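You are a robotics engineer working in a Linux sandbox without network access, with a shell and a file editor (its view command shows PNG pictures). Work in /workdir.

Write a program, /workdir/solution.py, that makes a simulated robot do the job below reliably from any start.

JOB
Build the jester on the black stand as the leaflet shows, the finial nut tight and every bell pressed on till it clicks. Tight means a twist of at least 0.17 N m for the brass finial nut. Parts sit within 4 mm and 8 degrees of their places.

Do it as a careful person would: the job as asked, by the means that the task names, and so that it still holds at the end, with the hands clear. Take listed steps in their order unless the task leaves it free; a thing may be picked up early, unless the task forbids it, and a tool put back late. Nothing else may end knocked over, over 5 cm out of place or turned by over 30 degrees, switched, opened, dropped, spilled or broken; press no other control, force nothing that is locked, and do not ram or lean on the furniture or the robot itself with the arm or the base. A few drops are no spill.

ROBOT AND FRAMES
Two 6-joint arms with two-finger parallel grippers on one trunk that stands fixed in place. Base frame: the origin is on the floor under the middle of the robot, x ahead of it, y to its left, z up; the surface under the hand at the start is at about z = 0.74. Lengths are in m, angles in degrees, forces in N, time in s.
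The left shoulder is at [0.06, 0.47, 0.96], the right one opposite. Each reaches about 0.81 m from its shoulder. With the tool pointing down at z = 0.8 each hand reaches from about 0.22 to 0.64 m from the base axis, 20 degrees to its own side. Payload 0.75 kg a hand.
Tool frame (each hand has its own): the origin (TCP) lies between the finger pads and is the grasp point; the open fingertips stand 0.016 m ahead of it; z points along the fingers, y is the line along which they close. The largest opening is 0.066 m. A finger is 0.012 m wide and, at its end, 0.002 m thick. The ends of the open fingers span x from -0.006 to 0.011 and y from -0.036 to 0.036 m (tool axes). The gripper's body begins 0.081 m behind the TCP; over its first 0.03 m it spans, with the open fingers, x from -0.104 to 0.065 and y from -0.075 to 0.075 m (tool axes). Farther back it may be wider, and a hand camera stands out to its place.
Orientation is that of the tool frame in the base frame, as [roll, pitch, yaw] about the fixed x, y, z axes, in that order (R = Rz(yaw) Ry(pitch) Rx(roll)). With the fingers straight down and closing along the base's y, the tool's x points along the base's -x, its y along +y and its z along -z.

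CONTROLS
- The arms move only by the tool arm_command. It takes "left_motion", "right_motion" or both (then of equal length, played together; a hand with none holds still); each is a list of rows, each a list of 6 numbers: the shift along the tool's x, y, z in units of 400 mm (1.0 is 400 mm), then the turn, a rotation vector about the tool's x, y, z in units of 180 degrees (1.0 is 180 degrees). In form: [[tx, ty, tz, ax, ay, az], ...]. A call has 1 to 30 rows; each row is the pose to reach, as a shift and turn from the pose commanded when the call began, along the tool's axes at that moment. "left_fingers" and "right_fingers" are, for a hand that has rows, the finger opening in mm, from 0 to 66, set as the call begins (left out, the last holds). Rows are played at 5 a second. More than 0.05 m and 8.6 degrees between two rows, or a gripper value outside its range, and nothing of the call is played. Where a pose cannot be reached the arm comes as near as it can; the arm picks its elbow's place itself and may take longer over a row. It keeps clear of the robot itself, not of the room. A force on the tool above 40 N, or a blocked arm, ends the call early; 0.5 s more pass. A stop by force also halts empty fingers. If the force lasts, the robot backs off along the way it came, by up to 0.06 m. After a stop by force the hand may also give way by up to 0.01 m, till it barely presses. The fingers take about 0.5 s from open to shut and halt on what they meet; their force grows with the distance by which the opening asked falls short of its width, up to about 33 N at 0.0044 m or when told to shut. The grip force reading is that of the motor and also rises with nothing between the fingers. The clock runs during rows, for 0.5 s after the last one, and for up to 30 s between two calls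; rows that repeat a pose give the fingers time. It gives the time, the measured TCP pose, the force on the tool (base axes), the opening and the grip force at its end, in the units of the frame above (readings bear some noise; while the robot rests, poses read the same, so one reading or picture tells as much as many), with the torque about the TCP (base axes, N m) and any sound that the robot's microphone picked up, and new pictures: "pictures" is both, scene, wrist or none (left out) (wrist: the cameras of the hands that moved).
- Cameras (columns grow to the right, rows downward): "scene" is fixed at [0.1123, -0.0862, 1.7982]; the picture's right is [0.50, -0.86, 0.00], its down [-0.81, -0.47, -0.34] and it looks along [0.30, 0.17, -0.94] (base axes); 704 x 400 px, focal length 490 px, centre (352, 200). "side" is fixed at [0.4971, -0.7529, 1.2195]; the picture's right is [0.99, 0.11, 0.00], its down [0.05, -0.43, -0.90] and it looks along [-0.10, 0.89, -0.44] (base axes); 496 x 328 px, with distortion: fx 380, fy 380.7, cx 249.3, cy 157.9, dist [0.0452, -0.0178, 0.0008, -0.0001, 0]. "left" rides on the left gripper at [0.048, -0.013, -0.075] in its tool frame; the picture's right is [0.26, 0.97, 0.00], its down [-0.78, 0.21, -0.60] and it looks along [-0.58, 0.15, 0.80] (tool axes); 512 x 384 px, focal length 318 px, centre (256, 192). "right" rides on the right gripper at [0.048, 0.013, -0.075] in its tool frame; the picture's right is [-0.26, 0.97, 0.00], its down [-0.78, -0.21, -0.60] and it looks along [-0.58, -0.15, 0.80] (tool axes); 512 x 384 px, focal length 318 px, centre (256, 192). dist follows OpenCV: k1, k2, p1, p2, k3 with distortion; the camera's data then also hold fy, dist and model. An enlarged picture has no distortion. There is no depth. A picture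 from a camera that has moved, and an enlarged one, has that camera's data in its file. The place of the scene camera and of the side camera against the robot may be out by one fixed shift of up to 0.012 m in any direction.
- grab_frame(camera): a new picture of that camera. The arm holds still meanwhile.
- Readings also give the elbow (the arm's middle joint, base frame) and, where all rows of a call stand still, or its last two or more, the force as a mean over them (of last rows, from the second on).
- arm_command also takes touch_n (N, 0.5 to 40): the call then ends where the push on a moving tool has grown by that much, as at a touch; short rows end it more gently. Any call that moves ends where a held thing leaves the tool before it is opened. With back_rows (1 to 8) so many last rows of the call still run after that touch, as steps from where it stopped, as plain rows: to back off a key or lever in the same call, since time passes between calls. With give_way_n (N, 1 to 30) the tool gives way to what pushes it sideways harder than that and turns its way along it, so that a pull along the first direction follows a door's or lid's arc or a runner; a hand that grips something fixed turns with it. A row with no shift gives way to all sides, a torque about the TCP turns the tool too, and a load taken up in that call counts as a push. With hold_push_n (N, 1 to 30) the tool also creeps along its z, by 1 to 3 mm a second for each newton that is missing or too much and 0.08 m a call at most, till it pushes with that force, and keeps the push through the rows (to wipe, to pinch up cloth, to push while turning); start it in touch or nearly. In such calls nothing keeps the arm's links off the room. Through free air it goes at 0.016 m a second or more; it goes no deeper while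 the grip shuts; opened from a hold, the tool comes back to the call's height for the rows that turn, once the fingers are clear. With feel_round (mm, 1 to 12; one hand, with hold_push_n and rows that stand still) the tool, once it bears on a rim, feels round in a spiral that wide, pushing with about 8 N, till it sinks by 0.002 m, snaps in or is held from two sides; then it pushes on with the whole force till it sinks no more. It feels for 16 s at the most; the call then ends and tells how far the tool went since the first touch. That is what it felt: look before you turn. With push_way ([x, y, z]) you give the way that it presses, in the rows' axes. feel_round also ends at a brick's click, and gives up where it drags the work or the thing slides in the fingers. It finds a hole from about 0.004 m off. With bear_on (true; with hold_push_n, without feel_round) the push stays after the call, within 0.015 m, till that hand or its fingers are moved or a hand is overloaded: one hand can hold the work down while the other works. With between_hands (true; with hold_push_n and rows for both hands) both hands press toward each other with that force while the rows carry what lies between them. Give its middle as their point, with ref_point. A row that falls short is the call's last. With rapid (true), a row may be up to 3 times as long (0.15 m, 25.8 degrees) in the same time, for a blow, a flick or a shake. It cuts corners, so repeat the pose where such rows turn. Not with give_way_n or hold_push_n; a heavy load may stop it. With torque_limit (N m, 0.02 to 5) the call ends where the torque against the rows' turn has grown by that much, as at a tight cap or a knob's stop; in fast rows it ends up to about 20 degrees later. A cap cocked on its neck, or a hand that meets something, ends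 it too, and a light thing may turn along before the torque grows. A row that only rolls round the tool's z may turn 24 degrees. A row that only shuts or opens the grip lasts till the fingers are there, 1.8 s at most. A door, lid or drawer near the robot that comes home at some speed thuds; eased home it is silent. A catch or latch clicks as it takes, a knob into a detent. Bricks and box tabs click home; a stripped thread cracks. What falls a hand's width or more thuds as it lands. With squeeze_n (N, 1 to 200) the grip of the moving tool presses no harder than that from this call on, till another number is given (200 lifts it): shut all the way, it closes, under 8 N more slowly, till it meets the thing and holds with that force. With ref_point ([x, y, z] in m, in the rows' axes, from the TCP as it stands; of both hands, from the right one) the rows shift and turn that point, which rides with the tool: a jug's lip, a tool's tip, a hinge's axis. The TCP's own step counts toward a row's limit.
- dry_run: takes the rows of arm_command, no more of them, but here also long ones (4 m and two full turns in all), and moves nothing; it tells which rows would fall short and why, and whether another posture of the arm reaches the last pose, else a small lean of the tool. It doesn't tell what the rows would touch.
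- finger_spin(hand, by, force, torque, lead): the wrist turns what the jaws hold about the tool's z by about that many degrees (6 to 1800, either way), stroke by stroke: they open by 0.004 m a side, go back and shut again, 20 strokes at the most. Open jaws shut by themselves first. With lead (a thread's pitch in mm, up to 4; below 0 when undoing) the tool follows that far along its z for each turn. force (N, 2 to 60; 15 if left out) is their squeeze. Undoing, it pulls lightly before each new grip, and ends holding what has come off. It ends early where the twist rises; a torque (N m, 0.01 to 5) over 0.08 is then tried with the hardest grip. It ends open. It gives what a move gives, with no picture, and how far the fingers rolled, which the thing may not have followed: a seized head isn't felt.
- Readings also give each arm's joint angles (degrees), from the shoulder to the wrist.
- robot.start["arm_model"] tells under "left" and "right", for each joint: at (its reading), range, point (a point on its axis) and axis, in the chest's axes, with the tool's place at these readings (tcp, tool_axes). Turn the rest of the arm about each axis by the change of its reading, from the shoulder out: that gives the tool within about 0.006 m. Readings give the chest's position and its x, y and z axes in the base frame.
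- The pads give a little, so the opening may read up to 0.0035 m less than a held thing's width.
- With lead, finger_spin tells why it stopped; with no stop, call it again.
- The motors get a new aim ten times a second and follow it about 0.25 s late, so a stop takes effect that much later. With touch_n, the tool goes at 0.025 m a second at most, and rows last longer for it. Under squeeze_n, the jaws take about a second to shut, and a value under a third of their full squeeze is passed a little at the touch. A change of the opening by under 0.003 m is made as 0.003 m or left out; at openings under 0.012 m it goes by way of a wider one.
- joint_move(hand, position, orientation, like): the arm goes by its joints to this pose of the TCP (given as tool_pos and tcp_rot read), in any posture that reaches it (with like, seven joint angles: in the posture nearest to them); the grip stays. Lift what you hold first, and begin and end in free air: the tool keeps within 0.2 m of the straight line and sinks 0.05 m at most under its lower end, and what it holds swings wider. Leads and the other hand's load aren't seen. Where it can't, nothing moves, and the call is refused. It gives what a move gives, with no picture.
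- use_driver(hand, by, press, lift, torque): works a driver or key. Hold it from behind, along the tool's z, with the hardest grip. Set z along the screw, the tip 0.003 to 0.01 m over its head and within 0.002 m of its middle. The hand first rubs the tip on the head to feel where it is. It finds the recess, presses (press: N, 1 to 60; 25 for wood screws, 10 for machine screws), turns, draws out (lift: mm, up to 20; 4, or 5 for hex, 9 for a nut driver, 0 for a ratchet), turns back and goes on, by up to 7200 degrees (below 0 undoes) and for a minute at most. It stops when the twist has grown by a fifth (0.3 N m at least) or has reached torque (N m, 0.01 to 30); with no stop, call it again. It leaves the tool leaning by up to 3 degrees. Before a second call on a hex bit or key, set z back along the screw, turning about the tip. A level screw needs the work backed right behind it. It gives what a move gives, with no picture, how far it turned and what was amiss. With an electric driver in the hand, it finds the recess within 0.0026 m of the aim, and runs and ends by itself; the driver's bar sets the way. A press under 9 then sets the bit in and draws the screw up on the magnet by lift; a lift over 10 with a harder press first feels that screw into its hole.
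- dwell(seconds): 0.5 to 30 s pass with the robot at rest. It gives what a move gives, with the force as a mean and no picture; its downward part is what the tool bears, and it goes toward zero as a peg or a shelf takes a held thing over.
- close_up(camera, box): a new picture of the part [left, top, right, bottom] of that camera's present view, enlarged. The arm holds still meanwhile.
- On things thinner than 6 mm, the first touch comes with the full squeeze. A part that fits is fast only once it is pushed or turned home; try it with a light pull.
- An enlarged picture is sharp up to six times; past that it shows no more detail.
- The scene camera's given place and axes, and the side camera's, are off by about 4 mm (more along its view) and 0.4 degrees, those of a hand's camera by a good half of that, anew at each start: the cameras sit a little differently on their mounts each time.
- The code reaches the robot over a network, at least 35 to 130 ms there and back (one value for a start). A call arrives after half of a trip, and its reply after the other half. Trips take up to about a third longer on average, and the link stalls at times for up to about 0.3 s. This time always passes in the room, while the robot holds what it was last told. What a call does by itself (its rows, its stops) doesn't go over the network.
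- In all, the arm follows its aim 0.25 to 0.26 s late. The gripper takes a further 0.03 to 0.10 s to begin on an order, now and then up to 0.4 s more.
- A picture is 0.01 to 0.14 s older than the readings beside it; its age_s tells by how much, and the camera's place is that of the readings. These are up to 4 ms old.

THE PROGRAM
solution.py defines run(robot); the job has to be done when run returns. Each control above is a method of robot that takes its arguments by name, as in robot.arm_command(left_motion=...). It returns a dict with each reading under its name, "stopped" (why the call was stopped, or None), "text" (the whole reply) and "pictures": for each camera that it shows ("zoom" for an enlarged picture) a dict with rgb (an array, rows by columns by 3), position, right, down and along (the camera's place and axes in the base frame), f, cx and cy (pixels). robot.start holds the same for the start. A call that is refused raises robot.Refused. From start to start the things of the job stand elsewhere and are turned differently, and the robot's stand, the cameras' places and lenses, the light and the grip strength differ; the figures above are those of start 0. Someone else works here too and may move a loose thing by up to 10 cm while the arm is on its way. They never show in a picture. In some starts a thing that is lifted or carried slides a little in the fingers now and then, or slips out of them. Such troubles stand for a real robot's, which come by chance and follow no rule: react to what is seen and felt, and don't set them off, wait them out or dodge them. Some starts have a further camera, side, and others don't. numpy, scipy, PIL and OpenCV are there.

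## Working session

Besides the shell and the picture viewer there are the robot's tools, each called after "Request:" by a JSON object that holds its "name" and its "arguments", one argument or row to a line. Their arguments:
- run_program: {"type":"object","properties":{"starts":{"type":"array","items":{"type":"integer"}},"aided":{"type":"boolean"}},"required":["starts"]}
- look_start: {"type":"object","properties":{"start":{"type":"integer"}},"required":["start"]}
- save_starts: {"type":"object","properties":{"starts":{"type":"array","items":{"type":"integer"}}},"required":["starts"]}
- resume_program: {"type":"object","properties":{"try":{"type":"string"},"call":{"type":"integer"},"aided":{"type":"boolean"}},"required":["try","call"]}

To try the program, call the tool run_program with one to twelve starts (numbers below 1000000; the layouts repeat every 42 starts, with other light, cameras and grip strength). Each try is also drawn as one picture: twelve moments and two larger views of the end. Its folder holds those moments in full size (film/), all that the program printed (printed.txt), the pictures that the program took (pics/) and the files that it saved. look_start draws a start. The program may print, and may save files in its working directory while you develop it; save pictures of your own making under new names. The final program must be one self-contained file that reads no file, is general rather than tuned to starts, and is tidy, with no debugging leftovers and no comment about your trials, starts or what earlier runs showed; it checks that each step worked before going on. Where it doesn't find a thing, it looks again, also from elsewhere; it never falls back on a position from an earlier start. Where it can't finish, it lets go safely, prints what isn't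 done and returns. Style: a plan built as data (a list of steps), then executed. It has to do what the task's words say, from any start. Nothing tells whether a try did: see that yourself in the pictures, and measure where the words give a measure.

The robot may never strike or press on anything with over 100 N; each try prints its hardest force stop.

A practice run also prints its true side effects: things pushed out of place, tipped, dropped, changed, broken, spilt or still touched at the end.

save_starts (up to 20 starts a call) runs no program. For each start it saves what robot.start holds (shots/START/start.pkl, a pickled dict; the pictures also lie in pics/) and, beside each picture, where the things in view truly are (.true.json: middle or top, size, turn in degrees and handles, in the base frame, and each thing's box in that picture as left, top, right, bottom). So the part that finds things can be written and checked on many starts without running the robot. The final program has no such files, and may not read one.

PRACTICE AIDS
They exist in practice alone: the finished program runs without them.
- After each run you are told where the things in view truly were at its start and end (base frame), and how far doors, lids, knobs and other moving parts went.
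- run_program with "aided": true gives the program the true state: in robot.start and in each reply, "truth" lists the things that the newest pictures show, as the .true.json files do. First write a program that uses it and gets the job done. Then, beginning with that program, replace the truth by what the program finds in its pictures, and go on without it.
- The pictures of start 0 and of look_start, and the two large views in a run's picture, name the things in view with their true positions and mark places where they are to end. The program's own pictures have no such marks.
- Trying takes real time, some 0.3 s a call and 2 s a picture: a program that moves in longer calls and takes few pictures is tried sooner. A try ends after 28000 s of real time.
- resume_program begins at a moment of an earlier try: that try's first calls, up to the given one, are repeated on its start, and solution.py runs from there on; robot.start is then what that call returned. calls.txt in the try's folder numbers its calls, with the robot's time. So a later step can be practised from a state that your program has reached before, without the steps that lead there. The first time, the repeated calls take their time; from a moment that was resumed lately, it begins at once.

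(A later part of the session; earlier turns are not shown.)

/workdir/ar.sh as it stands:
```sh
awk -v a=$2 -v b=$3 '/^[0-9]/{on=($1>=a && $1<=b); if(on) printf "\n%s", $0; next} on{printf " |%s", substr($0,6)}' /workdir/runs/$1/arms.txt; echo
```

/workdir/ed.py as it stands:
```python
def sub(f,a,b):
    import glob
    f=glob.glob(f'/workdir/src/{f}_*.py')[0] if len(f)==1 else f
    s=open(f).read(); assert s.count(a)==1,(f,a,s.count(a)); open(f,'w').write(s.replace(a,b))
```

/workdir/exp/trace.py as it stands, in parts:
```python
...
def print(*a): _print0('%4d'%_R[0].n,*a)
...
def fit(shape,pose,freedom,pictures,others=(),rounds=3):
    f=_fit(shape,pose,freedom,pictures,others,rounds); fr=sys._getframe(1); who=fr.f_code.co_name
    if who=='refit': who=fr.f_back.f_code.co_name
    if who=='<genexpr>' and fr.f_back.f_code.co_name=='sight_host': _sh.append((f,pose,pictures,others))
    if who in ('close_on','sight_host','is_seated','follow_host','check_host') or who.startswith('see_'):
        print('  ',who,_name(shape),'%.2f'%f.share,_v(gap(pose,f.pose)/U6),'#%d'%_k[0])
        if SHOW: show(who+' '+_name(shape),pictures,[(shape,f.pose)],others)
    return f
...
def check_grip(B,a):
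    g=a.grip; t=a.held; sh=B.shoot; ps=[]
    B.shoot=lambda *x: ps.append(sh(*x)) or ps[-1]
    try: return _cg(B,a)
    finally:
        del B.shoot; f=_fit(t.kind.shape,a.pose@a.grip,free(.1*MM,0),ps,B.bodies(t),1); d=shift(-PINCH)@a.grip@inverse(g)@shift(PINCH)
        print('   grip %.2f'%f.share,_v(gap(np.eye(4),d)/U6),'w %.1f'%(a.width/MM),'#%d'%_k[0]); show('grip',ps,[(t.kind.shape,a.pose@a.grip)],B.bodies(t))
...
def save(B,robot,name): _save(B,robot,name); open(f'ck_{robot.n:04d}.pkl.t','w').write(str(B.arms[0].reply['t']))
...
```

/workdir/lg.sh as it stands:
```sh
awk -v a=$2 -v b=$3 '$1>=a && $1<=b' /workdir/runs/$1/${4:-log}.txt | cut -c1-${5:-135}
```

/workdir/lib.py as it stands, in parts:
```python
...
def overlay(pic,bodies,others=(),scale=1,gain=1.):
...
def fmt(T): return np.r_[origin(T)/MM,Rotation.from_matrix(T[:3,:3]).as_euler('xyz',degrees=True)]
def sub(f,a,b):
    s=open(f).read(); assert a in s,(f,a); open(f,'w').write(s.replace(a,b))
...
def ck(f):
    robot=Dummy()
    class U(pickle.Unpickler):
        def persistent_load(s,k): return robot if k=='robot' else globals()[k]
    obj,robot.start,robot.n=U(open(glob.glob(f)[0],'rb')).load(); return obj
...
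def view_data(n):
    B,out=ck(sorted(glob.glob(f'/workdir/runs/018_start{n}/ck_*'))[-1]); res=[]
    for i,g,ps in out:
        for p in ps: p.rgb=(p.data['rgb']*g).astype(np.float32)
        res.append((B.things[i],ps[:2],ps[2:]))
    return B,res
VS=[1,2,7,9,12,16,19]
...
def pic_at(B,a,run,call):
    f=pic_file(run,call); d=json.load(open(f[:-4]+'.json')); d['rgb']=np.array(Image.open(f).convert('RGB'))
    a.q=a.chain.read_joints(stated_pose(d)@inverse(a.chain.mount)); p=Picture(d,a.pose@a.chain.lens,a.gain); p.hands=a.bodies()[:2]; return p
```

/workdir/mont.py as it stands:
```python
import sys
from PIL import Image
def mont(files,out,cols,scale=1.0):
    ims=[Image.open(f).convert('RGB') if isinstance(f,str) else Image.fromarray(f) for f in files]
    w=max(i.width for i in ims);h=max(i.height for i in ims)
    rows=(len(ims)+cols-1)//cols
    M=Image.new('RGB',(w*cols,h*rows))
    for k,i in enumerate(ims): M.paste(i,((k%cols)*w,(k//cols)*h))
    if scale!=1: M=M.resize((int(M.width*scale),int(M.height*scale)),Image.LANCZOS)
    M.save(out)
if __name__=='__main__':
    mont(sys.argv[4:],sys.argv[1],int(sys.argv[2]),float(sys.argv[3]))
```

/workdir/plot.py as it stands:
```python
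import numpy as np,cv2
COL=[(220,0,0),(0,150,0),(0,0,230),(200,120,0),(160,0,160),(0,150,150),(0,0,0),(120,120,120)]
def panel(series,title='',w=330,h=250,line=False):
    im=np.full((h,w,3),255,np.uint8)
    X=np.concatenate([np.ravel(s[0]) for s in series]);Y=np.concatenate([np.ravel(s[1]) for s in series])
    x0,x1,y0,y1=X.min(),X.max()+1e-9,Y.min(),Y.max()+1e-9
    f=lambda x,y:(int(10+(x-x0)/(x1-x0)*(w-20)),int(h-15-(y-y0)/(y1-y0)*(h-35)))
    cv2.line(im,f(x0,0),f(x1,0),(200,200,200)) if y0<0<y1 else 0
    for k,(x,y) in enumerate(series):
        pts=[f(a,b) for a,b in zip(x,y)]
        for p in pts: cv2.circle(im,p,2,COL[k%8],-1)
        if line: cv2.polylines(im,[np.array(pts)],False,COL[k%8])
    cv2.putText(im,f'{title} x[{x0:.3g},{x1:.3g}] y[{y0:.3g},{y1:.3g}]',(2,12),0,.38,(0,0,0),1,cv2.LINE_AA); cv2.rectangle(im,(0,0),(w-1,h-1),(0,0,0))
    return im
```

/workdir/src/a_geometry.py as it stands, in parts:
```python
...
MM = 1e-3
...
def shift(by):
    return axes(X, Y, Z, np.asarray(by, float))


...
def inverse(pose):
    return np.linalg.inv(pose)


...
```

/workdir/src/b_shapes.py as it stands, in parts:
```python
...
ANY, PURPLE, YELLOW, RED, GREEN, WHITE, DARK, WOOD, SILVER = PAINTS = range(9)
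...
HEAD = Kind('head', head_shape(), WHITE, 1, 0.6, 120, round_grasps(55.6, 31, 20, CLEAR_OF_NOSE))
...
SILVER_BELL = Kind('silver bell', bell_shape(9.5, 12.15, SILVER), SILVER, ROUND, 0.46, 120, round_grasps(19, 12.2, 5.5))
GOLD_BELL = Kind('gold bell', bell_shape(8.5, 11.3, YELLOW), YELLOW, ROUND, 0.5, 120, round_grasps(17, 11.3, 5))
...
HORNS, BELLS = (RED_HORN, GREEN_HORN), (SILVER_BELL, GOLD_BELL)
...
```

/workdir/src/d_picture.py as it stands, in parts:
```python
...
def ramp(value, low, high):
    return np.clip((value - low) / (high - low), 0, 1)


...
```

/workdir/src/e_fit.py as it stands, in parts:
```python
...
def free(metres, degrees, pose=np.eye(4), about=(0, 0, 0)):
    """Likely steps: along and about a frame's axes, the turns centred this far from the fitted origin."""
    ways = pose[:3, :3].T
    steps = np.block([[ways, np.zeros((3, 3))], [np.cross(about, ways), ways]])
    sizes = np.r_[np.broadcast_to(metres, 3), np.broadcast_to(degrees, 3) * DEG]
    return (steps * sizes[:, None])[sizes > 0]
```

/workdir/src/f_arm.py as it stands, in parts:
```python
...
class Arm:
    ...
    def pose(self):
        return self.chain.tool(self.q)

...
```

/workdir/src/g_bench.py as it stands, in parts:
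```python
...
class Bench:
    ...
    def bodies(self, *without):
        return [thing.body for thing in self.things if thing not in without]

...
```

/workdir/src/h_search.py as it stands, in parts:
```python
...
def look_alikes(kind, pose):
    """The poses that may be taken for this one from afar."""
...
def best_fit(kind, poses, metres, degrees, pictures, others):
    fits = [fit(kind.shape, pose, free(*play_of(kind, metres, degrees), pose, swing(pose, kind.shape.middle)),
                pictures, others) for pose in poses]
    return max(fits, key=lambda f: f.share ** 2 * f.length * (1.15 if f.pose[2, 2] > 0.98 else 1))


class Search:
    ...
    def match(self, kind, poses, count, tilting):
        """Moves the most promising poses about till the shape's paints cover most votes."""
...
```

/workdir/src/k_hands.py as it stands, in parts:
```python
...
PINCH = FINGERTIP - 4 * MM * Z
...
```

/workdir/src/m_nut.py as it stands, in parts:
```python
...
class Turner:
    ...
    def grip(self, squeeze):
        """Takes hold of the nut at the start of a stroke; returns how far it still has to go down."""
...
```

View /workdir/v/a.png

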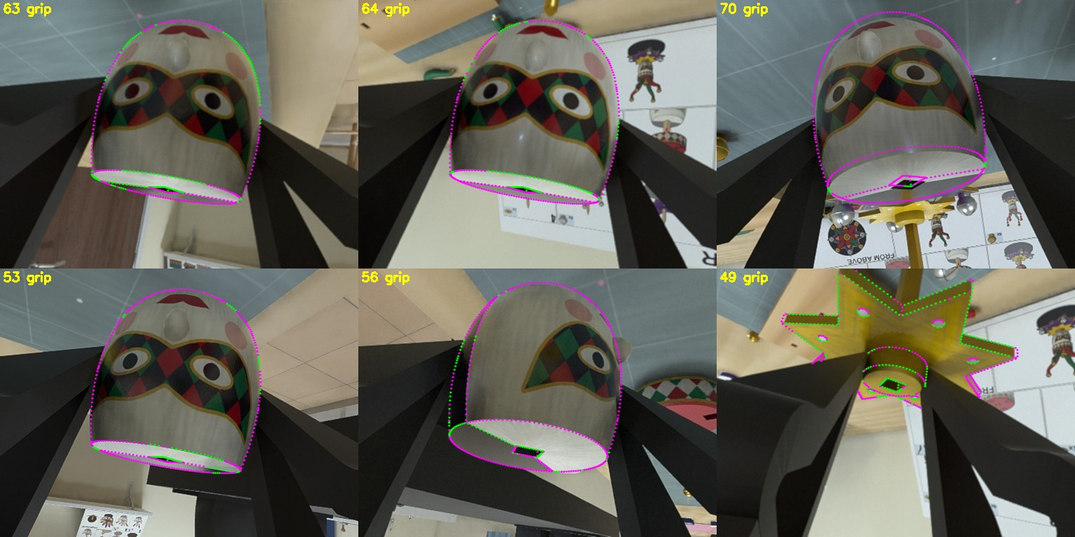

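```bash
cd /workdir && cat > q1.py <<'E'
from lib import *
def grips():
  for run,c,call in [('033_start1','0549s',549),('033_start1','0596s',596),('033_start4','0448s',448),('033_start8','0458s',458)]:
    B=ck(f'runs/{run}/ck_{c}.pkl'); a=[a for a in B.arms if a.held][0]; p=pic_at(B,a,run,call); B.shoot=lambda *x:p; g=a.grip
    try: check_grip(B,a)
    except Setback as e: print(e)
    f=fit(a.held.kind.shape,a.pose@a.grip,free(.1*MM,0),[p],B.bodies(a.held),1); print(run,'%.2f'%f.share,fmt(shift(-PINCH)@a.grip@inverse(g)@shift(PINCH))); yield overlay(p,[a.held.body])
Image.fromarray(np.hstack([cv2.resize(i,(360,270)) for i in grips()])).save('v/a.png')
for n in VS:
    B,res=view_data(n); o=[]
    for t,w,c in res:
        if t.kind in BELLS+(HEAD,):
            f=best_fit(t.kind,[t.pose],4*MM,8,c,B.bodies(t)); s='%s %.2f'%(t.kind.name[0],f.share)
            if t.kind is GOLD_BELL: s+='/%.2f'%best_fit(SILVER_BELL,look_alikes(SILVER_BELL,f.pose)[::6],4*MM,8,c,B.bodies(t)).share
            o.append(s)
    print(n,*o)
E
python3 q1.py; python3 - <<'E'
from ed import sub
sub('d',"""ramp(depth, 0.75, 0.62), np.ones_like(hue)])""","""ramp(depth, 0.75, 0.62), ramp(depth, 0.6, 0.45) * ramp(light, 15, 45)])""")
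sub('e',"""0.1 + 0.9 * likeness[own, rows, part]""","""0.1 + 0.9 * likeness[np.where(own == WHITE, SILVER, own), rows, part]""")
E
python3 q1.py
```

```text
the head is not made out in the fingers
033_start1 0.20 [-0.  0. -0. -0.  0. -0.]
the head is not made out in the fingers
033_start1 0.03 [-0.  0.  0. -0.  0.  0.]
the head is not made out in the fingers
033_start4 0.21 [ 0.  0. -0.  0.  0.  0.]
the head is not made out in the fingers
033_start8 0.21 [-0.  0.  0.  0.  0.  0.]
1 h 0.03 s 0.41 s 0.46 g 0.45/0.28 g 0.47/0.29 g 0.48/0.26 s 0.47 s 0.22 g 0.32/0.31
2 h 0.58 g 0.45/0.27 s 0.45 s 0.45 s 0.49 g 0.54/0.29 g 0.54/0.27 g 0.56/0.27
7 h 0.68 g 0.44/0.27 g 0.42/0.29 s 0.47 g 0.45/0.29 s 0.49 g 0.47/0.29
9 h 0.53 s 0.48 s 0.46 g 0.47/0.30 s 0.49 s 0.46 g 0.49/0.28 g 0.52/0.30 g 0.54/0.29
12 h 0.72 s 0.49 s 0.43 g 0.49/0.27 g 0.55/0.29 s 0.46 g 0.53/0.36 g 0.59/0.28 s 0.23
16 h 0.64 s 0.48 g 0.60/0.40 s 0.37 s 0.43 g 0.50/0.27 s 0.42 g 0.26/0.33 g 0.30/0.31
19 h 0.65 g 0.50/0.31 s 0.45 g 0.50/0.30 s 0.50 s 0.50 g 0.55/0.31 s 0.51 g 0.64/0.29
033_start1 0.39 [ 0.23 -0.01  0.01  0.23  0.29  0.28]
033_start1 0.54 [-1.63 -0.25 -0.03  0.25 -0.17  0.36]
033_start4 0.47 [-0.08 -0.21 -0.31 -0.1  -0.2   0.03]
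033_start8 0.47 [-0.38 -0.05  0.38 -0.18 -0.38 -0.55]
1 h 0.03 s 0.42 s 0.46 g 0.45/0.13 g 0.47/0.11 g 0.48/0.11 s 0.47 s 0.21 g 0.32/0.11
2 h 0.62 g 0.45/0.11 s 0.45 s 0.45 s 0.49 g 0.54/0.10 g 0.54/0.14 g 0.56/0.11
7 h 0.74 g 0.44/0.10 g 0.42/0.19 s 0.47 g 0.45/0.11 s 0.49 g 0.47/0.12
9 h 0.55 s 0.48 s 0.46 g 0.47/0.12 s 0.49 s 0.46 g 0.49/0.12 g 0.52/0.11 g 0.54/0.15
12 h 0.79 s 0.49 s 0.43 g 0.49/0.11 g 0.55/0.11 s 0.47 g 0.53/0.13 g 0.59/0.12 s 0.23
16 h 0.74 s 0.48 g 0.60/0.10 s 0.37 s 0.42 g 0.50/0.12 s 0.42 g 0.26/0.10 g 0.30/0.12
19 h 0.68 g 0.50/0.10 s 0.45 g 0.50/0.16 s 0.50 s 0.50 g 0.55/0.13 s 0.51 g 0.64/0.13
```

View /workdir/v/a.png

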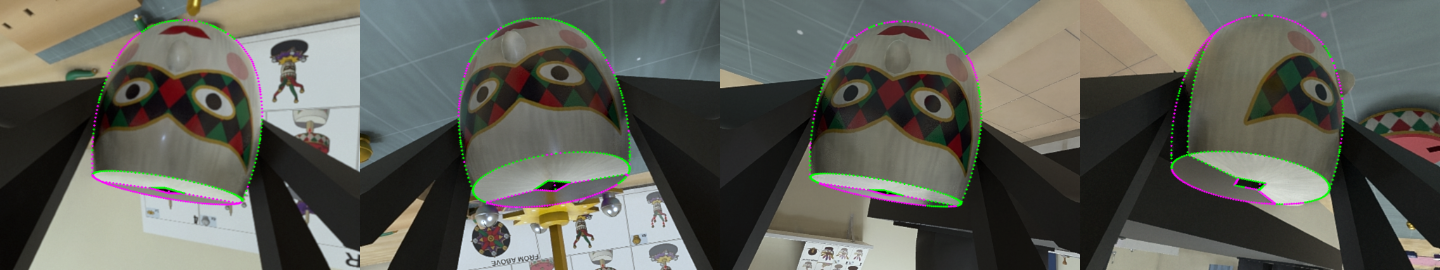

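```bash
cd /workdir && python3 - <<'E'
from ed import sub
sub('b',"[face] * 15, 48))","[face] * 14 + [np.where(face == WHITE, WHITE, ANY)], 48))")
import re,glob
for r in sorted(glob.glob('runs/033*')):
    cur=None; out=[]
    for l in open(r+'/log.txt'):
        m=re.match(r'\s*(\d+) FIT (.*?) t ',l)
        if m: cur=[m[2][:7]+'@'+m[1],'']; out.append(cur)
        elif cur:
            m=re.search(r'sink .*-> \[(\S+) (\S+) (\S+)\] (\w).*lean (\d+)',l)
            if m: cur[1]+=' %.0f%s'%(float(m[3]),m[4]); cur[2:]=['L'+m[5]]
            m=re.search(r' press (\d+)',l)
            if m and int(m[1])>12: cur[1]+='!'
            if '  push' in l: cur[1]+='.'
            if 'Setback' in l: cur[1]+=' SB'
    print(r[5:],' | '.join(' '.join(c) for c in out)[:1150]); print()
E
```

```text
033_start0 ruff@61  97T 0T L30 | silver @131  1T... L45 | silver @186  2T... L5 | silver @238  1T.. L5 | silver @288  SB | silver @318  SB | silver @334  1T... L24 | frill@405  81T 0T L23 | head@473  68T 0T L8 | crown@538  12T 2T L8 | nut@596  2T 1T L1 | green h@835  2F 0T 0T L61 | red hor@908  17F 19F 2T 2T L35 | red hor@1019  2T 2T L34 | green h@1112  2T 2T L15 | gold be@1234  -1T...... L22 | gold be@1284  1T... L22 | gold be@1372  1T. L40 | gold be@1419  0T.. L18

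033_start1 ruff@61  93T 1T L38 | silver @128  1T.. L31 | silver @206  1T..... L24 | silver @261  0T... L22 | silver @308  1T.. L15 | frill@364  81T!!! 13F SB L38 | frill@439  81T 0T L22 | head@514  SB | head@562  SB | head@609  64T 1T L30 | crown@675  18F 21F 18F 14F 18F 15F 33F 18F 33F 33F 33F 33F SB L34 | crown@840  13T 0T L23 | nut@903  1T 0T SB SB SB L38 | green h@1969  0T 0T L26 | red hor@2088  0T 2T L69 | red hor@2199  18F 16F 16F 2T 2T L83 | green h@2332  1T 1T L89 | gold be@2395  1T...... 1T...... SB SB SB SB L76 | gold be@2471  SB

033_start2 ruff@61  97T 1T L30 | silver @128  2T...... L39 | silver @183  -2T.. L29 | silver @232  1T... L31 | silver @286  SB | silver @317  2T...... -4T........ SB L41 | silver @433  SB | silver @461  SB | silver @598  1T...... 1T........ 2T......... SB L46 | silver @729  1T...... -3T........ -0T... SB L35 | silver @888  SB

033_start3 ruff@61  97T 1T L30 | silver @127  0T.. L23 | silver @177  1T.... L21 | silver @229  1T.. L15 | silver @277  1T.. L23 | frill@331  81T 1T L23 | head@397  67T 2T L8 | crown@464  11T 0T L8 | nut@521  1T 0T L8 | red hor@747  18F 18F 18F 18F 18F 18F 18F 18F 18F 18F 18F 18F SB L82 | red hor@897  SB | red hor@923  18F 20F 19F 20F 20F 20F 20F 19F 19F 19F 20F 20F SB L46 | red hor@1071  19F 19F 19F 19F 19F 19F 19F 19F 19F 19F 19F 19F SB L87 | red hor@1327  18F 19F 19F 19F 19F 19F 19F 19F 19F 19F 19F 19F SB L88 | red hor@1469  18F 19F 20F 19F 20F 19F 20F 20F 20F 20F 20F 20F SB L34 | red hor@1613  SB

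033_start4 ruff@61  96T 1T L30 | silver @130  1T...... 2T.... L7 | silver @202  1T.... L3 | silver @255  2T..... L8 | silver @305  0T.. L4 | frill@349  80T 1T L31 | head@418  SB | head@461  68T 1T L30 | crown@528  11T 0T L23 | nut@593  0T 0T L29 | red hor@870  18F 18F 18F 18F 18F 18F 18F 18F 18F 18F 18F 18F SB L74 | red hor@1021  18F 18F 19F 19F 19F 18F 18F 19F 19F 19F 19F 18F SB L65 | red hor@1213  19F 20F 19F 19F 20F 19F 19F 19F 20F 19F 20F 20F SB L74 | red hor@1373  19F 19F 19F 19F 19F 19F 19F 19F 19F 19F 19F 19F SB L73 | red hor@1536  20F 20F 20F 20F 20F 20F 20F 20F 20F 20F 20F 20F SB L55 | red hor@1682  19F 20F 20F 19F 20F 20F 20F 20F 20F 20F 20F 20F SB L56 | red hor@1847  9F 18F 18F 16F 17F 18F 17F 19F 17F 15F 16F 17F SB SB SB SB L23

033_start5 ruff@61  97T 2T L30 | silver @127  1T...... 1T...... SB L51 | silver @209  1T...... SB L35 | silver @278  -1T.. L24 | silver @328  1T.... L12 | silver @378  0T... L5 | silver @426  0T...... 0T..... L19 | frill@492  81T 1T L23 | head@561  68T 1T L8 | crown@627  20F 20F 13F 19F 12T! -3T L7 | nut@740  6F 5F 5F 6F 6F 3F 6F 5F 5F 5F 5F 6F SB L19 | nut@895  0T 0T L15 | red hor@1155  18F 19F 1T 1T L35 | green h@1299  SB | green h@1341  SB | green h@1381  1T 1T L15 | green h@1467  2T 2T L35 | red hor@1588  18F 2T 0T L76 | gold be@1701  -1T... L43 | gold be@1752  1T...... L23 | gold be@1804  0T.. L35 | gold be@1855  0T.... L18

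033_start6 ruff@61  96T 1T L30 | silver @127  0T. L21 | silver @176  1T.... L10 | silver @229  0T.... L16 | silver @280  0T...... SB L15 | silver @345  1T.. L39 | frill@405  80T 0T L23 | head@468  66T 1T L0 | crown@534  SB | crown@569  12T 1T L0 | nut@626  0T 0T L8 | red hor@853  SB | red hor@974  19F 18F 19F 20F 20F 20F 20F 20F 20F 20F 20F 20F SB L48 | red hor@1152  SB | red hor@1272  18F 18F 18F 18F 19F 19F 19F 19F 19F 19F 19F 19F SB L79 | red hor@1441  SB | red hor@1560  18F 18F 19F 18F 19F 18F 19F 18F 18F 18F 19F 21F SB L75 | red hor@1772  SB

033_start8 ruff@61  98T 0T L30 | silver @127  2T..... L45 | silver @179  -0T..... L20 | silver @229  1T... L24 | silver @277  SB | silver @312  0T.. L23 | frill@361  82T 1T L30 | head@427  SB | head@472  67T 0T L23 | crown@539  12T 0T L30 | nut@601  1T -0T L29 | green h@920  19F 1T 1T L35 | red hor@988  13F 18F 18F 18F 18F 18F 18F 18F 18F 18F 18F 16F SB L80 | red hor@1157  14F 16F 24F 20F 18F SB SB SB SB L18 | red hor@1284  18F -0T -0T L39 | red hor@1380  SB | red hor@1395  2T 1T L19 | green h@1491  SB SB | green h@1521  SB | green h@1547  SB
```

```bash
cd /workdir && sh lg.sh 033_start5 660 900 | grep -v "press 6" | cut -c1-110 | head -75
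```

```text
 662    grip 0.40 [-0.0 0.0 -0.0 -0.0 -0.0 -0.0] w 58.5 #81
 663    check_host stand 0.74 [0.2 -0.3 0.0 0.0 0.0 0.0] #82
 671     press 11 [0.4 -2.5 20.1] F [4.0 -4.2 16.5]
 671    sink [-0.0 -0.4 36.1] -> [0.4 -2.5 20.1] False F [4.0 -4.2 16.5] lean 8
 673    grip 0.41 [0.0 0.0 -0.5 -0.0 0.9 0.1] w 58.5 #83
 681     press 11 [-0.9 -1.0 20.5] F [3.9 -5.0 16.1]
 681    sink [-0.5 1.4 35.3] -> [-0.9 -1.0 20.5] False F [3.9 -5.0 16.1] lean 9
 683    grip 0.40 [-0.1 -0.0 -0.1 -0.1 0.3 -0.0] w 58.5 #84
 690     press 11 [0.2 -0.2 14.3] F [8.4 -8.3 11.9]
 693     press 11 [0.4 -0.3 12.7] F [9.2 -8.7 16.1]
 693    sink [0.3 2.1 35.2] -> [0.4 -0.3 12.7] False F [9.2 -8.7 16.1] lean 10
 695    grip 0.40 [-0.1 -0.0 -0.2 0.1 -1.5 -0.1] w 58.5 #85
 706     press 11 [-0.0 1.4 19.3] F [7.3 -7.0 17.6]
 706    sink [0.0 2.5 36.3] -> [-0.0 1.4 19.3] False F [7.3 -7.0 17.6] lean 8
 708    grip 0.40 [-0.2 -0.0 -1.1 -0.0 -0.9 -0.0] w 58.5 #86
 717     press 11 [-1.2 2.3 23.0] F [2.7 -2.9 8.3]
 721     press 11 [-1.0 0.7 12.2] F [3.0 -4.0 9.1]
 722    sink [-1.3 2.9 36.2] -> [-0.7 0.1 11.8] True F [4.6 -3.3 2.4] lean 7
 725     press 12 [-0.8 -0.3 7.7] F [7.4 -8.4 15.4]
 726     press 18 [-3.5 1.2 -2.9] F [8.7 -11.0 12.3]
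 726    sink [-0.7 0.1 11.8] -> [-3.5 1.2 -2.9] True F [8.7 -11.0 12.3] lean 7
 728     press 12 [-2.9 -0.3 -4.9] F [2.9 -4.9 17.4]
 739    follow_host stand 0.61 [-3.1 -1.0 0.0 0.0 0.0 0.0] #87
 739    is_seated crown 0.45 [-0.2 -0.3 -0.3 0.1 0.1 -3.1] #88
 740 CHECKPOINT 740 crown
 740 Done: put the crown on the post
 740 FIT nut t 1344 real 1620
 748    inspect nut 0.53 [288.1 451.6 762.6] moved 1.2 tilt 0 #89
 756    follow_host crown 0.45 [0.5 -0.2 0.1 -0.1 -0.1 0.0] #90
 756    sight crown 0.62 [0.5 -0.2 0.1 -0.1 -0.1 0.0] #91
 756   take left nut cost 0.0 w 25/35 lean 0 tilt 0 [0.0 0.0 7.0]
 761    close_on nut 0.45 [-0.1 0.0 0.1 -0.1 -0.2 0.3] #92
 769    shut w 24.0 [-0.2 -0.0 -1.0]
 772    grip 0.52 [-0.1 -0.1 -0.2 0.5 0.1 -0.5] w 24.0 #93
 775    grip 0.42 [0.2 -0.1 -0.2 0.0 0.0 -0.2] w 24.0 #94
 776    check_host crown 0.64 [0.0 0.4 -0.4 -0.0 -0.0 0.0] #95
 784     press 11 [2.5 2.0 5.6] F [3.6 -2.6 15.4]
 784    sink [2.0 2.4 6.0] -> [2.5 2.0 5.6] False F [3.6 -2.6 15.4] lean 1
 786    grip 0.40 [0.2 0.0 -0.2 0.1 1.0 -0.0] w 24.0 #96
 794     press 11 [0.1 -0.9 5.2] F [7.6 -7.3 17.7]
 794    sink [-1.1 -0.0 5.9] -> [0.1 -0.9 5.2] False F [7.6 -7.3 17.7] lean 2
 796    grip 0.39 [-0.0 0.0 -0.6 -0.3 1.0 0.0] w 24.0 #97
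 802     press 11 [-0.9 -0.3 5.4] F [0.2 -0.8 13.8]
 802    sink [-1.4 -0.0 7.0] -> [-0.9 -0.3 5.4] False F [0.2 -0.8 13.8] lean 3
 804    grip 0.39 [0.0 -0.0 -0.3 -0.1 0.2 -0.0] w 24.0 #98
 812     press 11 [-0.4 0.7 5.8] F [0.2 -0.1 11.4]
 812    sink [-0.7 0.7 7.4] -> [-0.4 0.7 5.8] False F [0.2 -0.1 11.4] lean 3
 814    grip 0.40 [0.1 -0.0 -0.2 0.0 0.1 -0.1] w 24.0 #99
 821     press 11 [0.9 0.2 5.7] F [1.7 -2.1 12.7]
 821    sink [0.5 0.4 6.7] -> [0.9 0.2 5.7] False F [1.7 -2.1 12.7] lean 3
 823    grip 0.42 [0.1 0.0 -0.2 0.0 1.0 0.0] w 23.8 #100
 829     press 11 [0.7 1.3 3.4] F [6.2 -6.7 16.3]
 829    sink [0.4 1.2 7.8] -> [0.7 1.3 3.4] False F [6.2 -6.7 16.3] lean 4
 831    grip 0.44 [0.1 0.1 -2.1 0.3 0.6 0.4] w 23.8 #101
 838     press 11 [3.1 -0.4 5.5] F [4.7 -3.9 15.7]
 838    sink [1.0 -0.8 8.3] -> [3.1 -0.4 5.5] False F [4.7 -3.9 15.7] lean 5
 840    grip 0.43 [0.3 -0.0 -0.5 0.0 1.0 0.1] w 23.8 #102
 848     press 11 [1.0 -1.9 4.6] F [7.3 -6.8 16.3]
 848    sink [-0.7 -0.8 6.8] -> [1.0 -1.9 4.6] False F [7.3 -6.8 16.3] lean 5
 850    grip 0.47 [0.6 0.0 -0.9 -0.6 5.4 0.1] w 23.8 #103
 858     press 11 [-1.9 1.1 5.0] F [1.4 -1.5 15.3]
 858    sink [-2.4 1.4 5.7] -> [-1.9 1.1 5.0] False F [1.4 -1.5 15.3] lean 10
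 860    grip 0.50 [0.4 0.0 -0.5 0.7 0.3 0.0] w 23.8 #104
 868     press 11 [-1.2 -2.0 5.2] F [5.9 -5.9 18.1]
 868    sink [-2.2 -1.4 6.2] -> [-1.2 -2.0 5.2] False F [5.9 -5.9 18.1] lean 11
 870    grip 0.48 [0.0 -0.0 -0.4 0.1 1.1 -0.1] w 23.8 #105
 875     press 11 [2.6 -0.7 4.7] F [2.3 -1.9 12.9]
 875    sink [0.9 -0.9 7.7] -> [2.6 -0.7 4.7] False F [2.3 -1.9 12.9] lean 12
 877    grip 0.57 [0.4 0.1 -0.8 0.2 7.1 -0.6] w 23.5 #106
 881     press 11 [-1.0 1.5 5.5] F [3.5 -4.7 15.8]
 881    sink [-2.2 2.1 8.2] -> [-1.0 1.5 5.5] False F [3.5 -4.7 15.8] lean 19
 883    grip 0.54 [0.2 -0.0 -0.3 0.1 -0.1 -0.4] w 23.5 #107
 883 Setback: the nut does not go on
 883 CHECKPOINT 883 setback
 883   free_hands
```

```bash
cd /workdir && python3 - <<'E'
import re,glob
for r in sorted(glob.glob('runs/033*')):
    out=[];cur=''
    for l in open(r+'/log.txt'):
        m=re.match(r'\s*(\d+) FIT (.*?) t ',l)
        if m: cur=m[2][:3]
        m=re.search(r'sight stand (\S+) \[(.*)\]',l)
        if m: out.append('%s:%s(%s)'%(cur,m[2].split()[5],m[1]))
        m=re.search(r'is_seated (ruff|frill|head|crown) (\S+) \[(.*)\]',l)
        if m: out.append('[%s]'%(m[3].split()[5]))
        m=re.search(r'follow_host (ruff) (\S+) \[(.*)\]',l)
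        if m: out.append('r%s'%(m[3].split()[5]))
    print(r[5:],*out)
E
python3 mont.py v/a.png 1 0.8 runs/033_start5/x078* $(ls runs/033_start1/x*sight* | sed -n 11p)
```

```text
033_start0 :-2.2(0.72) ruf:0.2(0.71) [-4.3] r0.0 r2.1 r-0.2 r-0.7 r-0.1 fri:-2.5(0.63) [0.4] hea:0.5(0.63) [-0.5] cro:-0.7(0.72) [0.2]
033_start1 :1.2(0.51) ruf:-0.2(0.52) [0.0] r-0.1 r-0.3 r0.1 r-2.2 fri:-0.1(0.48) fri:3.8(0.50) [0.6] hea:-0.9(0.58) hea:0.5(0.56) hea:-0.8(0.57) [-0.9] cro:-0.1(0.55) cro:2.1(0.68) [0.0]
033_start2 :-3.5(0.70) ruf:0.2(0.70) [-0.2] r-0.1 r0.3 r0.2 r-0.5 r-1.0 r-0.1 r-1.6
033_start3 :1.2(0.71) ruf:-0.2(0.74) [0.0] r0.1 r0.0 r-0.7 r1.7 fri:0.4(0.69) [-0.1] hea:0.0(0.69) [-0.3] cro:-0.4(0.63) [0.1]
033_start4 :0.6(0.55) ruf:1.1(0.58) [-0.4] r-0.0 r0.8 r-0.4 r0.3 fri:-0.2(0.54) [-0.9] hea:0.2(0.58) hea:0.7(0.56) [-0.2] cro:-0.3(0.60) [-0.3]
033_start5 :-20.2(0.73) ruf:0.2(0.78) [0.3] r0.1 r-0.6 r-0.1 r0.0 r0.3 r1.5 fri:0.0(0.70) [0.6] hea:1.0(0.70) [0.3] cro:-0.3(0.78) [-3.1]
033_start6 :-19.5(0.50) ruf:1.2(0.51) [-0.1] r0.1 r0.3 r-0.9 r1.1 r-0.1 fri:-0.5(0.45) [0.0] hea:0.8(0.57) [0.1] cro:-0.3(0.48) cro:0.5(0.53) [-0.2]
033_start8 :-1.9(0.52) ruf:-0.6(0.63) [-0.6] r-0.0 r0.6 r-0.4 r1.6 r-0.0 fri:-0.3(0.59) [0.1] hea:0.1(0.59) hea:0.0(0.55) [-0.3] cro:-0.5(0.64) [-0.0]
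```

View /workdir/v/a.png

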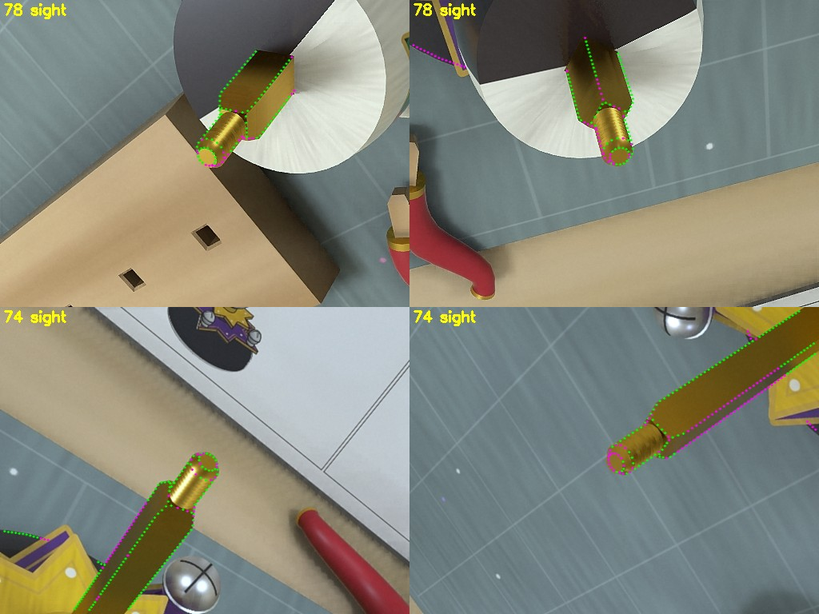

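```bash
cd /workdir && sh ar.sh 033_start5 773 802 | cut -c1-200
```

```text
773 l q [-42.60 37.90 57.26 0.93 85.40 2.92] tip [444.1 121.8 917.4] F [-11.0 10.0 -3.3] w 24.0 | follow goal-q [-0.05 -0.75 0.29 -0.28 -0.21 -0.28] tipgoal [443.1 120.6 922.7]
774 l q [-42.60 37.89 57.26 0.93 85.40 3.02] tip [444.1 121.8 917.4] F [-6.1 6.2 -0.7] w 24.0
777 l q [-42.74 38.14 59.82 1.04 82.59 2.63] tip [442.9 121.7 901.8] F [3.6 -2.7 3.0] w 24.0 | settle goal-q [0.11 -0.69 -0.09 -0.36 0.07 0.24] tipgoal [443.2 120.9 908.6]
778 l q [-42.77 37.77 59.43 0.52 83.07 2.66] tip [441.5 119.8 907.2] F [1.8 -2.8 10.3] w 24.0 | settle goal-q [0.15 -0.33 0.30 0.16 -0.41 0.21] tipgoal [443.2 120.9 908.6]
779 l q [-42.81 37.63 59.70 0.30 82.65 3.25] tip [441.2 118.6 907.1] F [3.6 -5.5 13.4] w 24.0 | settle goal-q [0.18 -0.19 0.04 0.38 0.01 -0.38] tipgoal [443.2 120.9 908.6]
780 l q [-42.56 37.41 60.09 0.61 82.57 2.76] tip [442.6 122.0 907.1] F [3.9 -5.5 12.4] w 24.0 | settle goal-q [-0.07 0.03 -0.36 0.07 0.09 0.11] tipgoal [443.2 120.9 908.6]
781 l q [-42.42 37.37 60.14 1.00 82.23 2.75] tip [445.2 123.3 907.2] F [5.3 -4.7 10.0] w 24.0 | settle goal-q [-0.21 0.07 -0.41 -0.32 0.43 0.12] tipgoal [443.2 120.9 908.6]
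782 l q [-42.44 37.36 60.25 1.09 81.94 2.51] tip [445.8 123.0 906.7] F [5.4 -4.5 14.8] w 24.0 | glide goal-q [-0.19 0.34 0.48 -0.41 -0.53 0.34] tipgoal [443.2 120.9 901.1]
783 l q [-42.40 37.36 60.25 0.99 81.95 2.56] tip [445.7 123.0 906.7] F [1.1 -0.7 12.9] w 24.0 | exert goal-q [-0.23 0.15 -0.26 -0.31 0.40 0.31] tipgoal [443.2 120.9 906.7]
784 l q [-42.40 37.36 60.24 0.99 81.95 2.46] tip [445.7 123.0 906.7] F [3.6 -2.6 15.4] w 24.0 | exert goal-q [-0.22 0.14 -0.26 -0.31 0.39 0.41] tipgoal [443.2 120.9 906.7]
785 l q [-42.69 37.43 58.37 0.50 84.08 2.95] tip [442.8 119.6 915.8] F [-2.5 3.4 -5.6] w 24.0 | glide goal-q [0.07 -0.17 0.44 0.18 -0.31 -0.06] tipgoal [443.2 120.9 915.1]
787 l q [-42.75 36.86 60.84 0.66 81.37 2.75] tip [442.8 119.7 908.2] F [1.8 -1.9 2.7] w 24.0 | settle goal-q [-0.07 -0.30 0.49 0.06 -0.37 -0.09] tipgoal [442.1 119.7 908.4]
788 l q [-42.84 36.69 61.29 1.07 81.08 2.59] tip [442.7 120.7 907.5] F [3.0 -3.0 3.6] w 24.0 | settle goal-q [0.02 -0.12 0.04 -0.35 -0.08 0.08] tipgoal [442.1 119.7 908.4]
789 l q [-42.86 36.60 61.11 0.56 81.26 2.66] tip [441.4 119.1 909.2] F [1.0 -1.1 3.2] w 24.0 | settle goal-q [0.04 -0.04 0.21 0.16 -0.27 0.01] tipgoal [442.1 119.7 908.4]
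790 l q [-42.95 36.57 61.80 0.46 80.71 2.58] tip [439.9 118.9 905.9] F [5.7 -7.6 10.8] w 24.0 | settle goal-q [0.13 -0.00 -0.48 0.25 0.28 0.09] tipgoal [442.1 119.7 908.4]
791 l q [-42.75 36.55 61.66 0.76 80.75 2.73] tip [442.2 120.7 906.8] F [-6.0 3.7 -0.4] w 24.0 | settle goal-q [-0.07 0.01 -0.34 -0.04 0.24 -0.06] tipgoal [442.1 119.7 908.4]
792 l q [-42.81 36.60 61.58 0.95 80.48 2.53] tip [443.3 119.9 906.8] F [3.8 -2.3 10.7] w 24.0 | glide goal-q [-0.01 0.23 0.72 -0.23 -0.73 0.11] tipgoal [442.1 119.7 900.9]
793 l q [-42.79 36.52 61.73 0.95 80.30 2.55] tip [443.4 120.0 906.7] F [0.5 -1.5 12.3] w 24.0 | exert goal-q [-0.03 0.10 -0.19 -0.23 0.42 0.11] tipgoal [442.1 119.7 906.8]
794 l q [-42.80 36.56 61.78 0.95 80.21 2.54] tip [443.4 119.9 906.1] F [7.6 -7.3 17.7] w 24.0 | exert goal-q [-0.02 0.06 -0.23 -0.23 0.49 0.12] tipgoal [442.1 119.7 906.7]
795 l q [-42.96 36.51 61.02 0.77 81.63 2.72] tip [440.6 119.6 910.5] F [2.7 -2.1 -5.9] w 24.0 | glide goal-q [0.14 -0.15 -0.59 -0.05 0.46 -0.04] tipgoal [442.1 119.7 914.9]
797 l q [-42.63 35.45 62.76 0.49 79.36 2.78] tip [443.2 119.9 911.1] F [2.8 -2.2 2.4] w 24.0 | settle goal-q [-0.00 0.04 0.56 -0.10 -0.30 0.08] tipgoal [441.8 120.6 907.8]
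798 l q [-42.63 35.49 63.34 0.49 78.85 2.87] tip [442.6 120.4 907.8] F [1.6 -0.7 2.5] w 24.0 | settle goal-q [-0.01 0.01 -0.02 -0.10 0.21 -0.02] tipgoal [441.8 120.6 907.8]
799 l q [-42.66 35.53 63.35 0.51 78.99 2.64] tip [442.0 120.7 907.3] F [-1.1 0.7 2.1] w 24.0 | settle goal-q [0.03 -0.04 -0.03 -0.12 0.06 0.22] tipgoal [441.8 120.6 907.8]
800 l q [-42.66 35.32 64.04 0.49 78.01 2.64] tip [442.5 120.1 905.7] F [3.2 -2.4 13.9] w 24.0 | glide goal-q [0.02 0.46 0.22 -0.09 -0.19 0.20] tipgoal [441.8 120.6 900.3]
801 l q [-42.61 35.31 64.07 0.38 78.01 2.71] tip [442.5 120.2 905.7] F [2.0 -2.4 13.2] w 24.0 | exert goal-q [-0.02 0.26 -0.47 0.01 0.70 0.14] tipgoal [441.8 120.6 905.7]
802 l q [-42.61 35.37 63.95 0.39 78.16 2.71] tip [442.5 120.3 905.7] F [0.2 -0.8 13.8] w 24.0 | exert goal-q [-0.03 0.20 -0.35 0.01 0.55 0.13] tipgoal [441.8 120.6 905.7]
```

```bash
cd /workdir && sh lg.sh 033_start8 988 1290 | grep -v "press " | cut -c1-110 | head -90
```

```text
 988 CHECKPOINT 988 green horn
 988 FIT red horn t 1896 real 2485
 996    inspect red horn 0.64 [571.4 -270.7 756.2] moved 0.3 tilt 90 #97
1005    follow_host crown 0.29 [-0.1 -0.1 0.4 0.2 -0.1 -0.1] #98
1005    sight crown 0.56 [0.0 -0.2 0.4 0.2 -0.1 -0.1] #99
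1005   take right red horn cost 0.6 w 14/24 lean 24 tilt 3 [15.5 -0.1 34.3]
1011    close_on red horn 0.71 [0.1 -0.2 0.2 -0.1 -0.0 0.0] #100
1019    shut w 15.0 [-1.1 0.0 0.3]
1022    grip 0.63 [0.0 -0.3 0.0 -2.9 0.5 -5.9] w 15.0 #101
1026    grip 0.63 [0.3 -0.0 0.1 -3.4 1.1 -1.5] w 14.8 #102
1027    check_host crown 0.00 [0.0 0.0 0.0 -0.0 0.0 -0.0] #103
1034    sink [-0.1 0.1 21.0] -> [0.8 0.6 13.1] False F [1.9 5.3 13.2] lean 80
1036    grip 0.63 [0.6 0.0 -0.6 -2.2 1.9 0.9] w 14.8 #104
1045    sink [-0.6 0.2 22.0] -> [-0.1 -0.1 17.8] False F [0.6 5.3 15.2] lean 83
1047    grip 0.61 [-0.0 0.1 0.0 -0.3 -1.1 -1.6] w 14.8 #105
1053    sink [-1.6 0.6 20.3] -> [-0.0 -0.7 18.1] False F [0.2 2.6 14.6] lean 83
1055    grip 0.61 [-0.0 0.1 -0.1 -0.5 -0.7 -0.7] w 14.8 #106
1059    sink [-1.8 1.6 20.6] -> [-1.1 1.4 18.2] False F [1.0 4.6 14.1] lean 83
1061    grip 0.62 [0.1 -0.0 -0.3 -0.7 -1.3 0.1] w 14.8 #107
1070    sink [-2.8 0.2 20.9] -> [-0.7 -0.4 18.1] False F [0.9 4.1 13.7] lean 83
1072    grip 0.62 [-0.1 -0.0 0.1 0.1 -1.1 -0.1] w 14.8 #108
1081    sink [-0.4 0.2 21.9] -> [1.6 -1.1 18.2] False F [1.7 4.1 14.2] lean 82
1083    grip 0.62 [-0.0 -0.0 0.0 -0.4 -0.6 -0.2] w 14.8 #109
1092    sink [-0.8 3.4 22.3] -> [-0.0 1.7 18.3] False F [0.2 3.5 15.7] lean 81
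1094    grip 0.62 [0.1 0.0 -0.5 -1.5 -0.5 -0.3] w 14.6 #110
1103    sink [-3.0 1.6 21.3] -> [-2.0 0.5 17.8] False F [1.0 7.0 15.3] lean 82
1105    grip 0.58 [-0.1 -0.0 0.0 -0.7 -1.8 -0.1] w 14.6 #111
1111    sink [-1.0 -1.7 21.1] -> [0.4 -1.0 17.9] False F [2.8 7.8 14.2] lean 82
1113    grip 0.58 [-0.0 -0.0 -0.1 -1.2 -1.2 -0.9] w 14.6 #112
1121    sink [-1.5 -1.4 20.3] -> [-0.7 -1.4 17.9] False F [2.5 7.9 15.0] lean 82
1123    grip 0.56 [-0.1 -0.1 -0.2 -1.8 -3.6 -0.4] w 14.6 #113
1131    sink [0.8 0.0 20.6] -> [1.5 0.2 18.3] False F [-2.6 -4.5 13.9] lean 81
1133    grip 0.56 [0.0 0.0 -0.0 -0.7 -1.5 -0.0] w 14.6 #114
1142    sink [-2.9 -1.3 20.9] -> [-2.1 0.2 15.8] False F [0.8 4.7 13.3] lean 80
1144    grip 0.54 [0.2 -0.1 -0.2 -0.2 -4.9 0.4] w 14.6 #115
1144 Setback: the red horn does not go on
1144 CHECKPOINT 1144 setback
1144   free_hands
1149    grip 0.57 [0.1 0.0 -0.1 -0.0 -0.9 -0.1] w 14.6 #116
1149   set_down
1157 FIT red horn t 2195 real 2931
1167    inspect red horn 0.70 [567.2 -162.3 755.8] moved 0.6 tilt 90 #117
1178    follow_host crown 0.44 [-0.6 -1.6 -0.1 -0.6 -0.2 0.7] #118
1178    sight crown 0.63 [-1.0 -1.2 0.2 -0.6 -0.2 0.7] #119
1178   take right red horn cost 0.9 w 17/27 lean 19 tilt 1 [0.2 -0.1 9.9]
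1185    close_on red horn 0.59 [-0.3 -0.1 0.2 -0.0 -0.3 0.0] #120
1194    shut w 17.0 [0.8 0.0 -0.4]
1197    grip 0.63 [-1.0 -0.2 -0.2 0.8 -0.4 3.5] w 17.0 #121
1197   hand_over
1201    grip 0.59 [-0.0 -0.1 0.3 -1.2 0.4 0.9] w 17.0 #122
1201   take left red horn cost 1.2 w 13/21 lean 73 tilt 67 [27.9 0.2 42.5]
1206    close_on red horn 0.53 [1.1 2.0 0.4 -0.3 -0.7 0.1] #123
1213    shut w 11.7 [-0.1 -0.0 -0.6]
1216    grip 0.49 [-0.2 -0.5 1.1 -3.2 -0.0 -0.8] w 11.7 #124
1221    grip 0.53 [-0.3 0.0 0.6 -0.3 0.0 0.4] w 11.6 #125
1222    check_host crown 0.38 [-0.3 0.9 0.1 -0.0 0.0 -0.0] #126
1231    sink [0.4 -0.1 20.4] -> [-1.1 3.7 13.7] False F [4.6 -3.8 2.7] lean 18
1233    grip 0.58 [0.0 0.0 0.3 -0.2 -2.2 -0.5] w 11.6 #127
1240    sink [0.2 -1.9 20.8] -> [0.4 2.0 15.8] False F [4.7 -4.5 5.9] lean 17
1242    grip 0.49 [0.2 0.2 0.4 1.9 -5.3 -0.0] w 11.6 #128
1250    sink [-0.5 -3.5 20.0] -> [-5.6 -1.2 24.2] False F [-9.3 13.8 -4.0] lean 18
1252    grip 0.50 [0.0 -0.0 0.0 -0.1 -0.3 0.2] w 11.6 #129
1261    sink [3.2 -2.4 22.9] -> [-2.2 -0.6 20.4] False F [-0.8 1.6 1.3] lean 18
1263    grip 0.51 [0.1 -0.1 -0.1 0.4 -0.1 -0.2] w 11.6 #130
1267    sink [4.1 -2.2 20.1] -> [1.4 0.9 17.5] False F [-1.0 2.5 2.2] lean 18
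1269    grip 0.51 [0.2 -0.1 -0.2 0.3 -2.0 -1.0] w 11.6 #131
1269 Setback: the left arm does not reach there
1269 CHECKPOINT 1269 setback
1269   free_hands
1274    grip 0.52 [0.0 0.3 0.8 0.8 -1.4 0.1] w 11.6 #132
1274   set_down
1274 Setback: there is no way to set the red horn down
1274 CHECKPOINT 1274 setback
1274   free_hands
1279    grip 0.59 [-0.2 -0.1 -0.3 0.6 -0.8 -0.2] w 11.6 #133
1279   set_down
1279 Setback: there is no way to set the red horn down
1279 CHECKPOINT 1279 setback
1279   free_hands
1284    grip 0.58 [-0.0 -0.0 0.1 -0.0 -0.1 0.5] w 11.6 #134
1284   set_down
1284 Setback: there is no way to set the red horn down
1284 FIT red horn t 2472 real 3255
```

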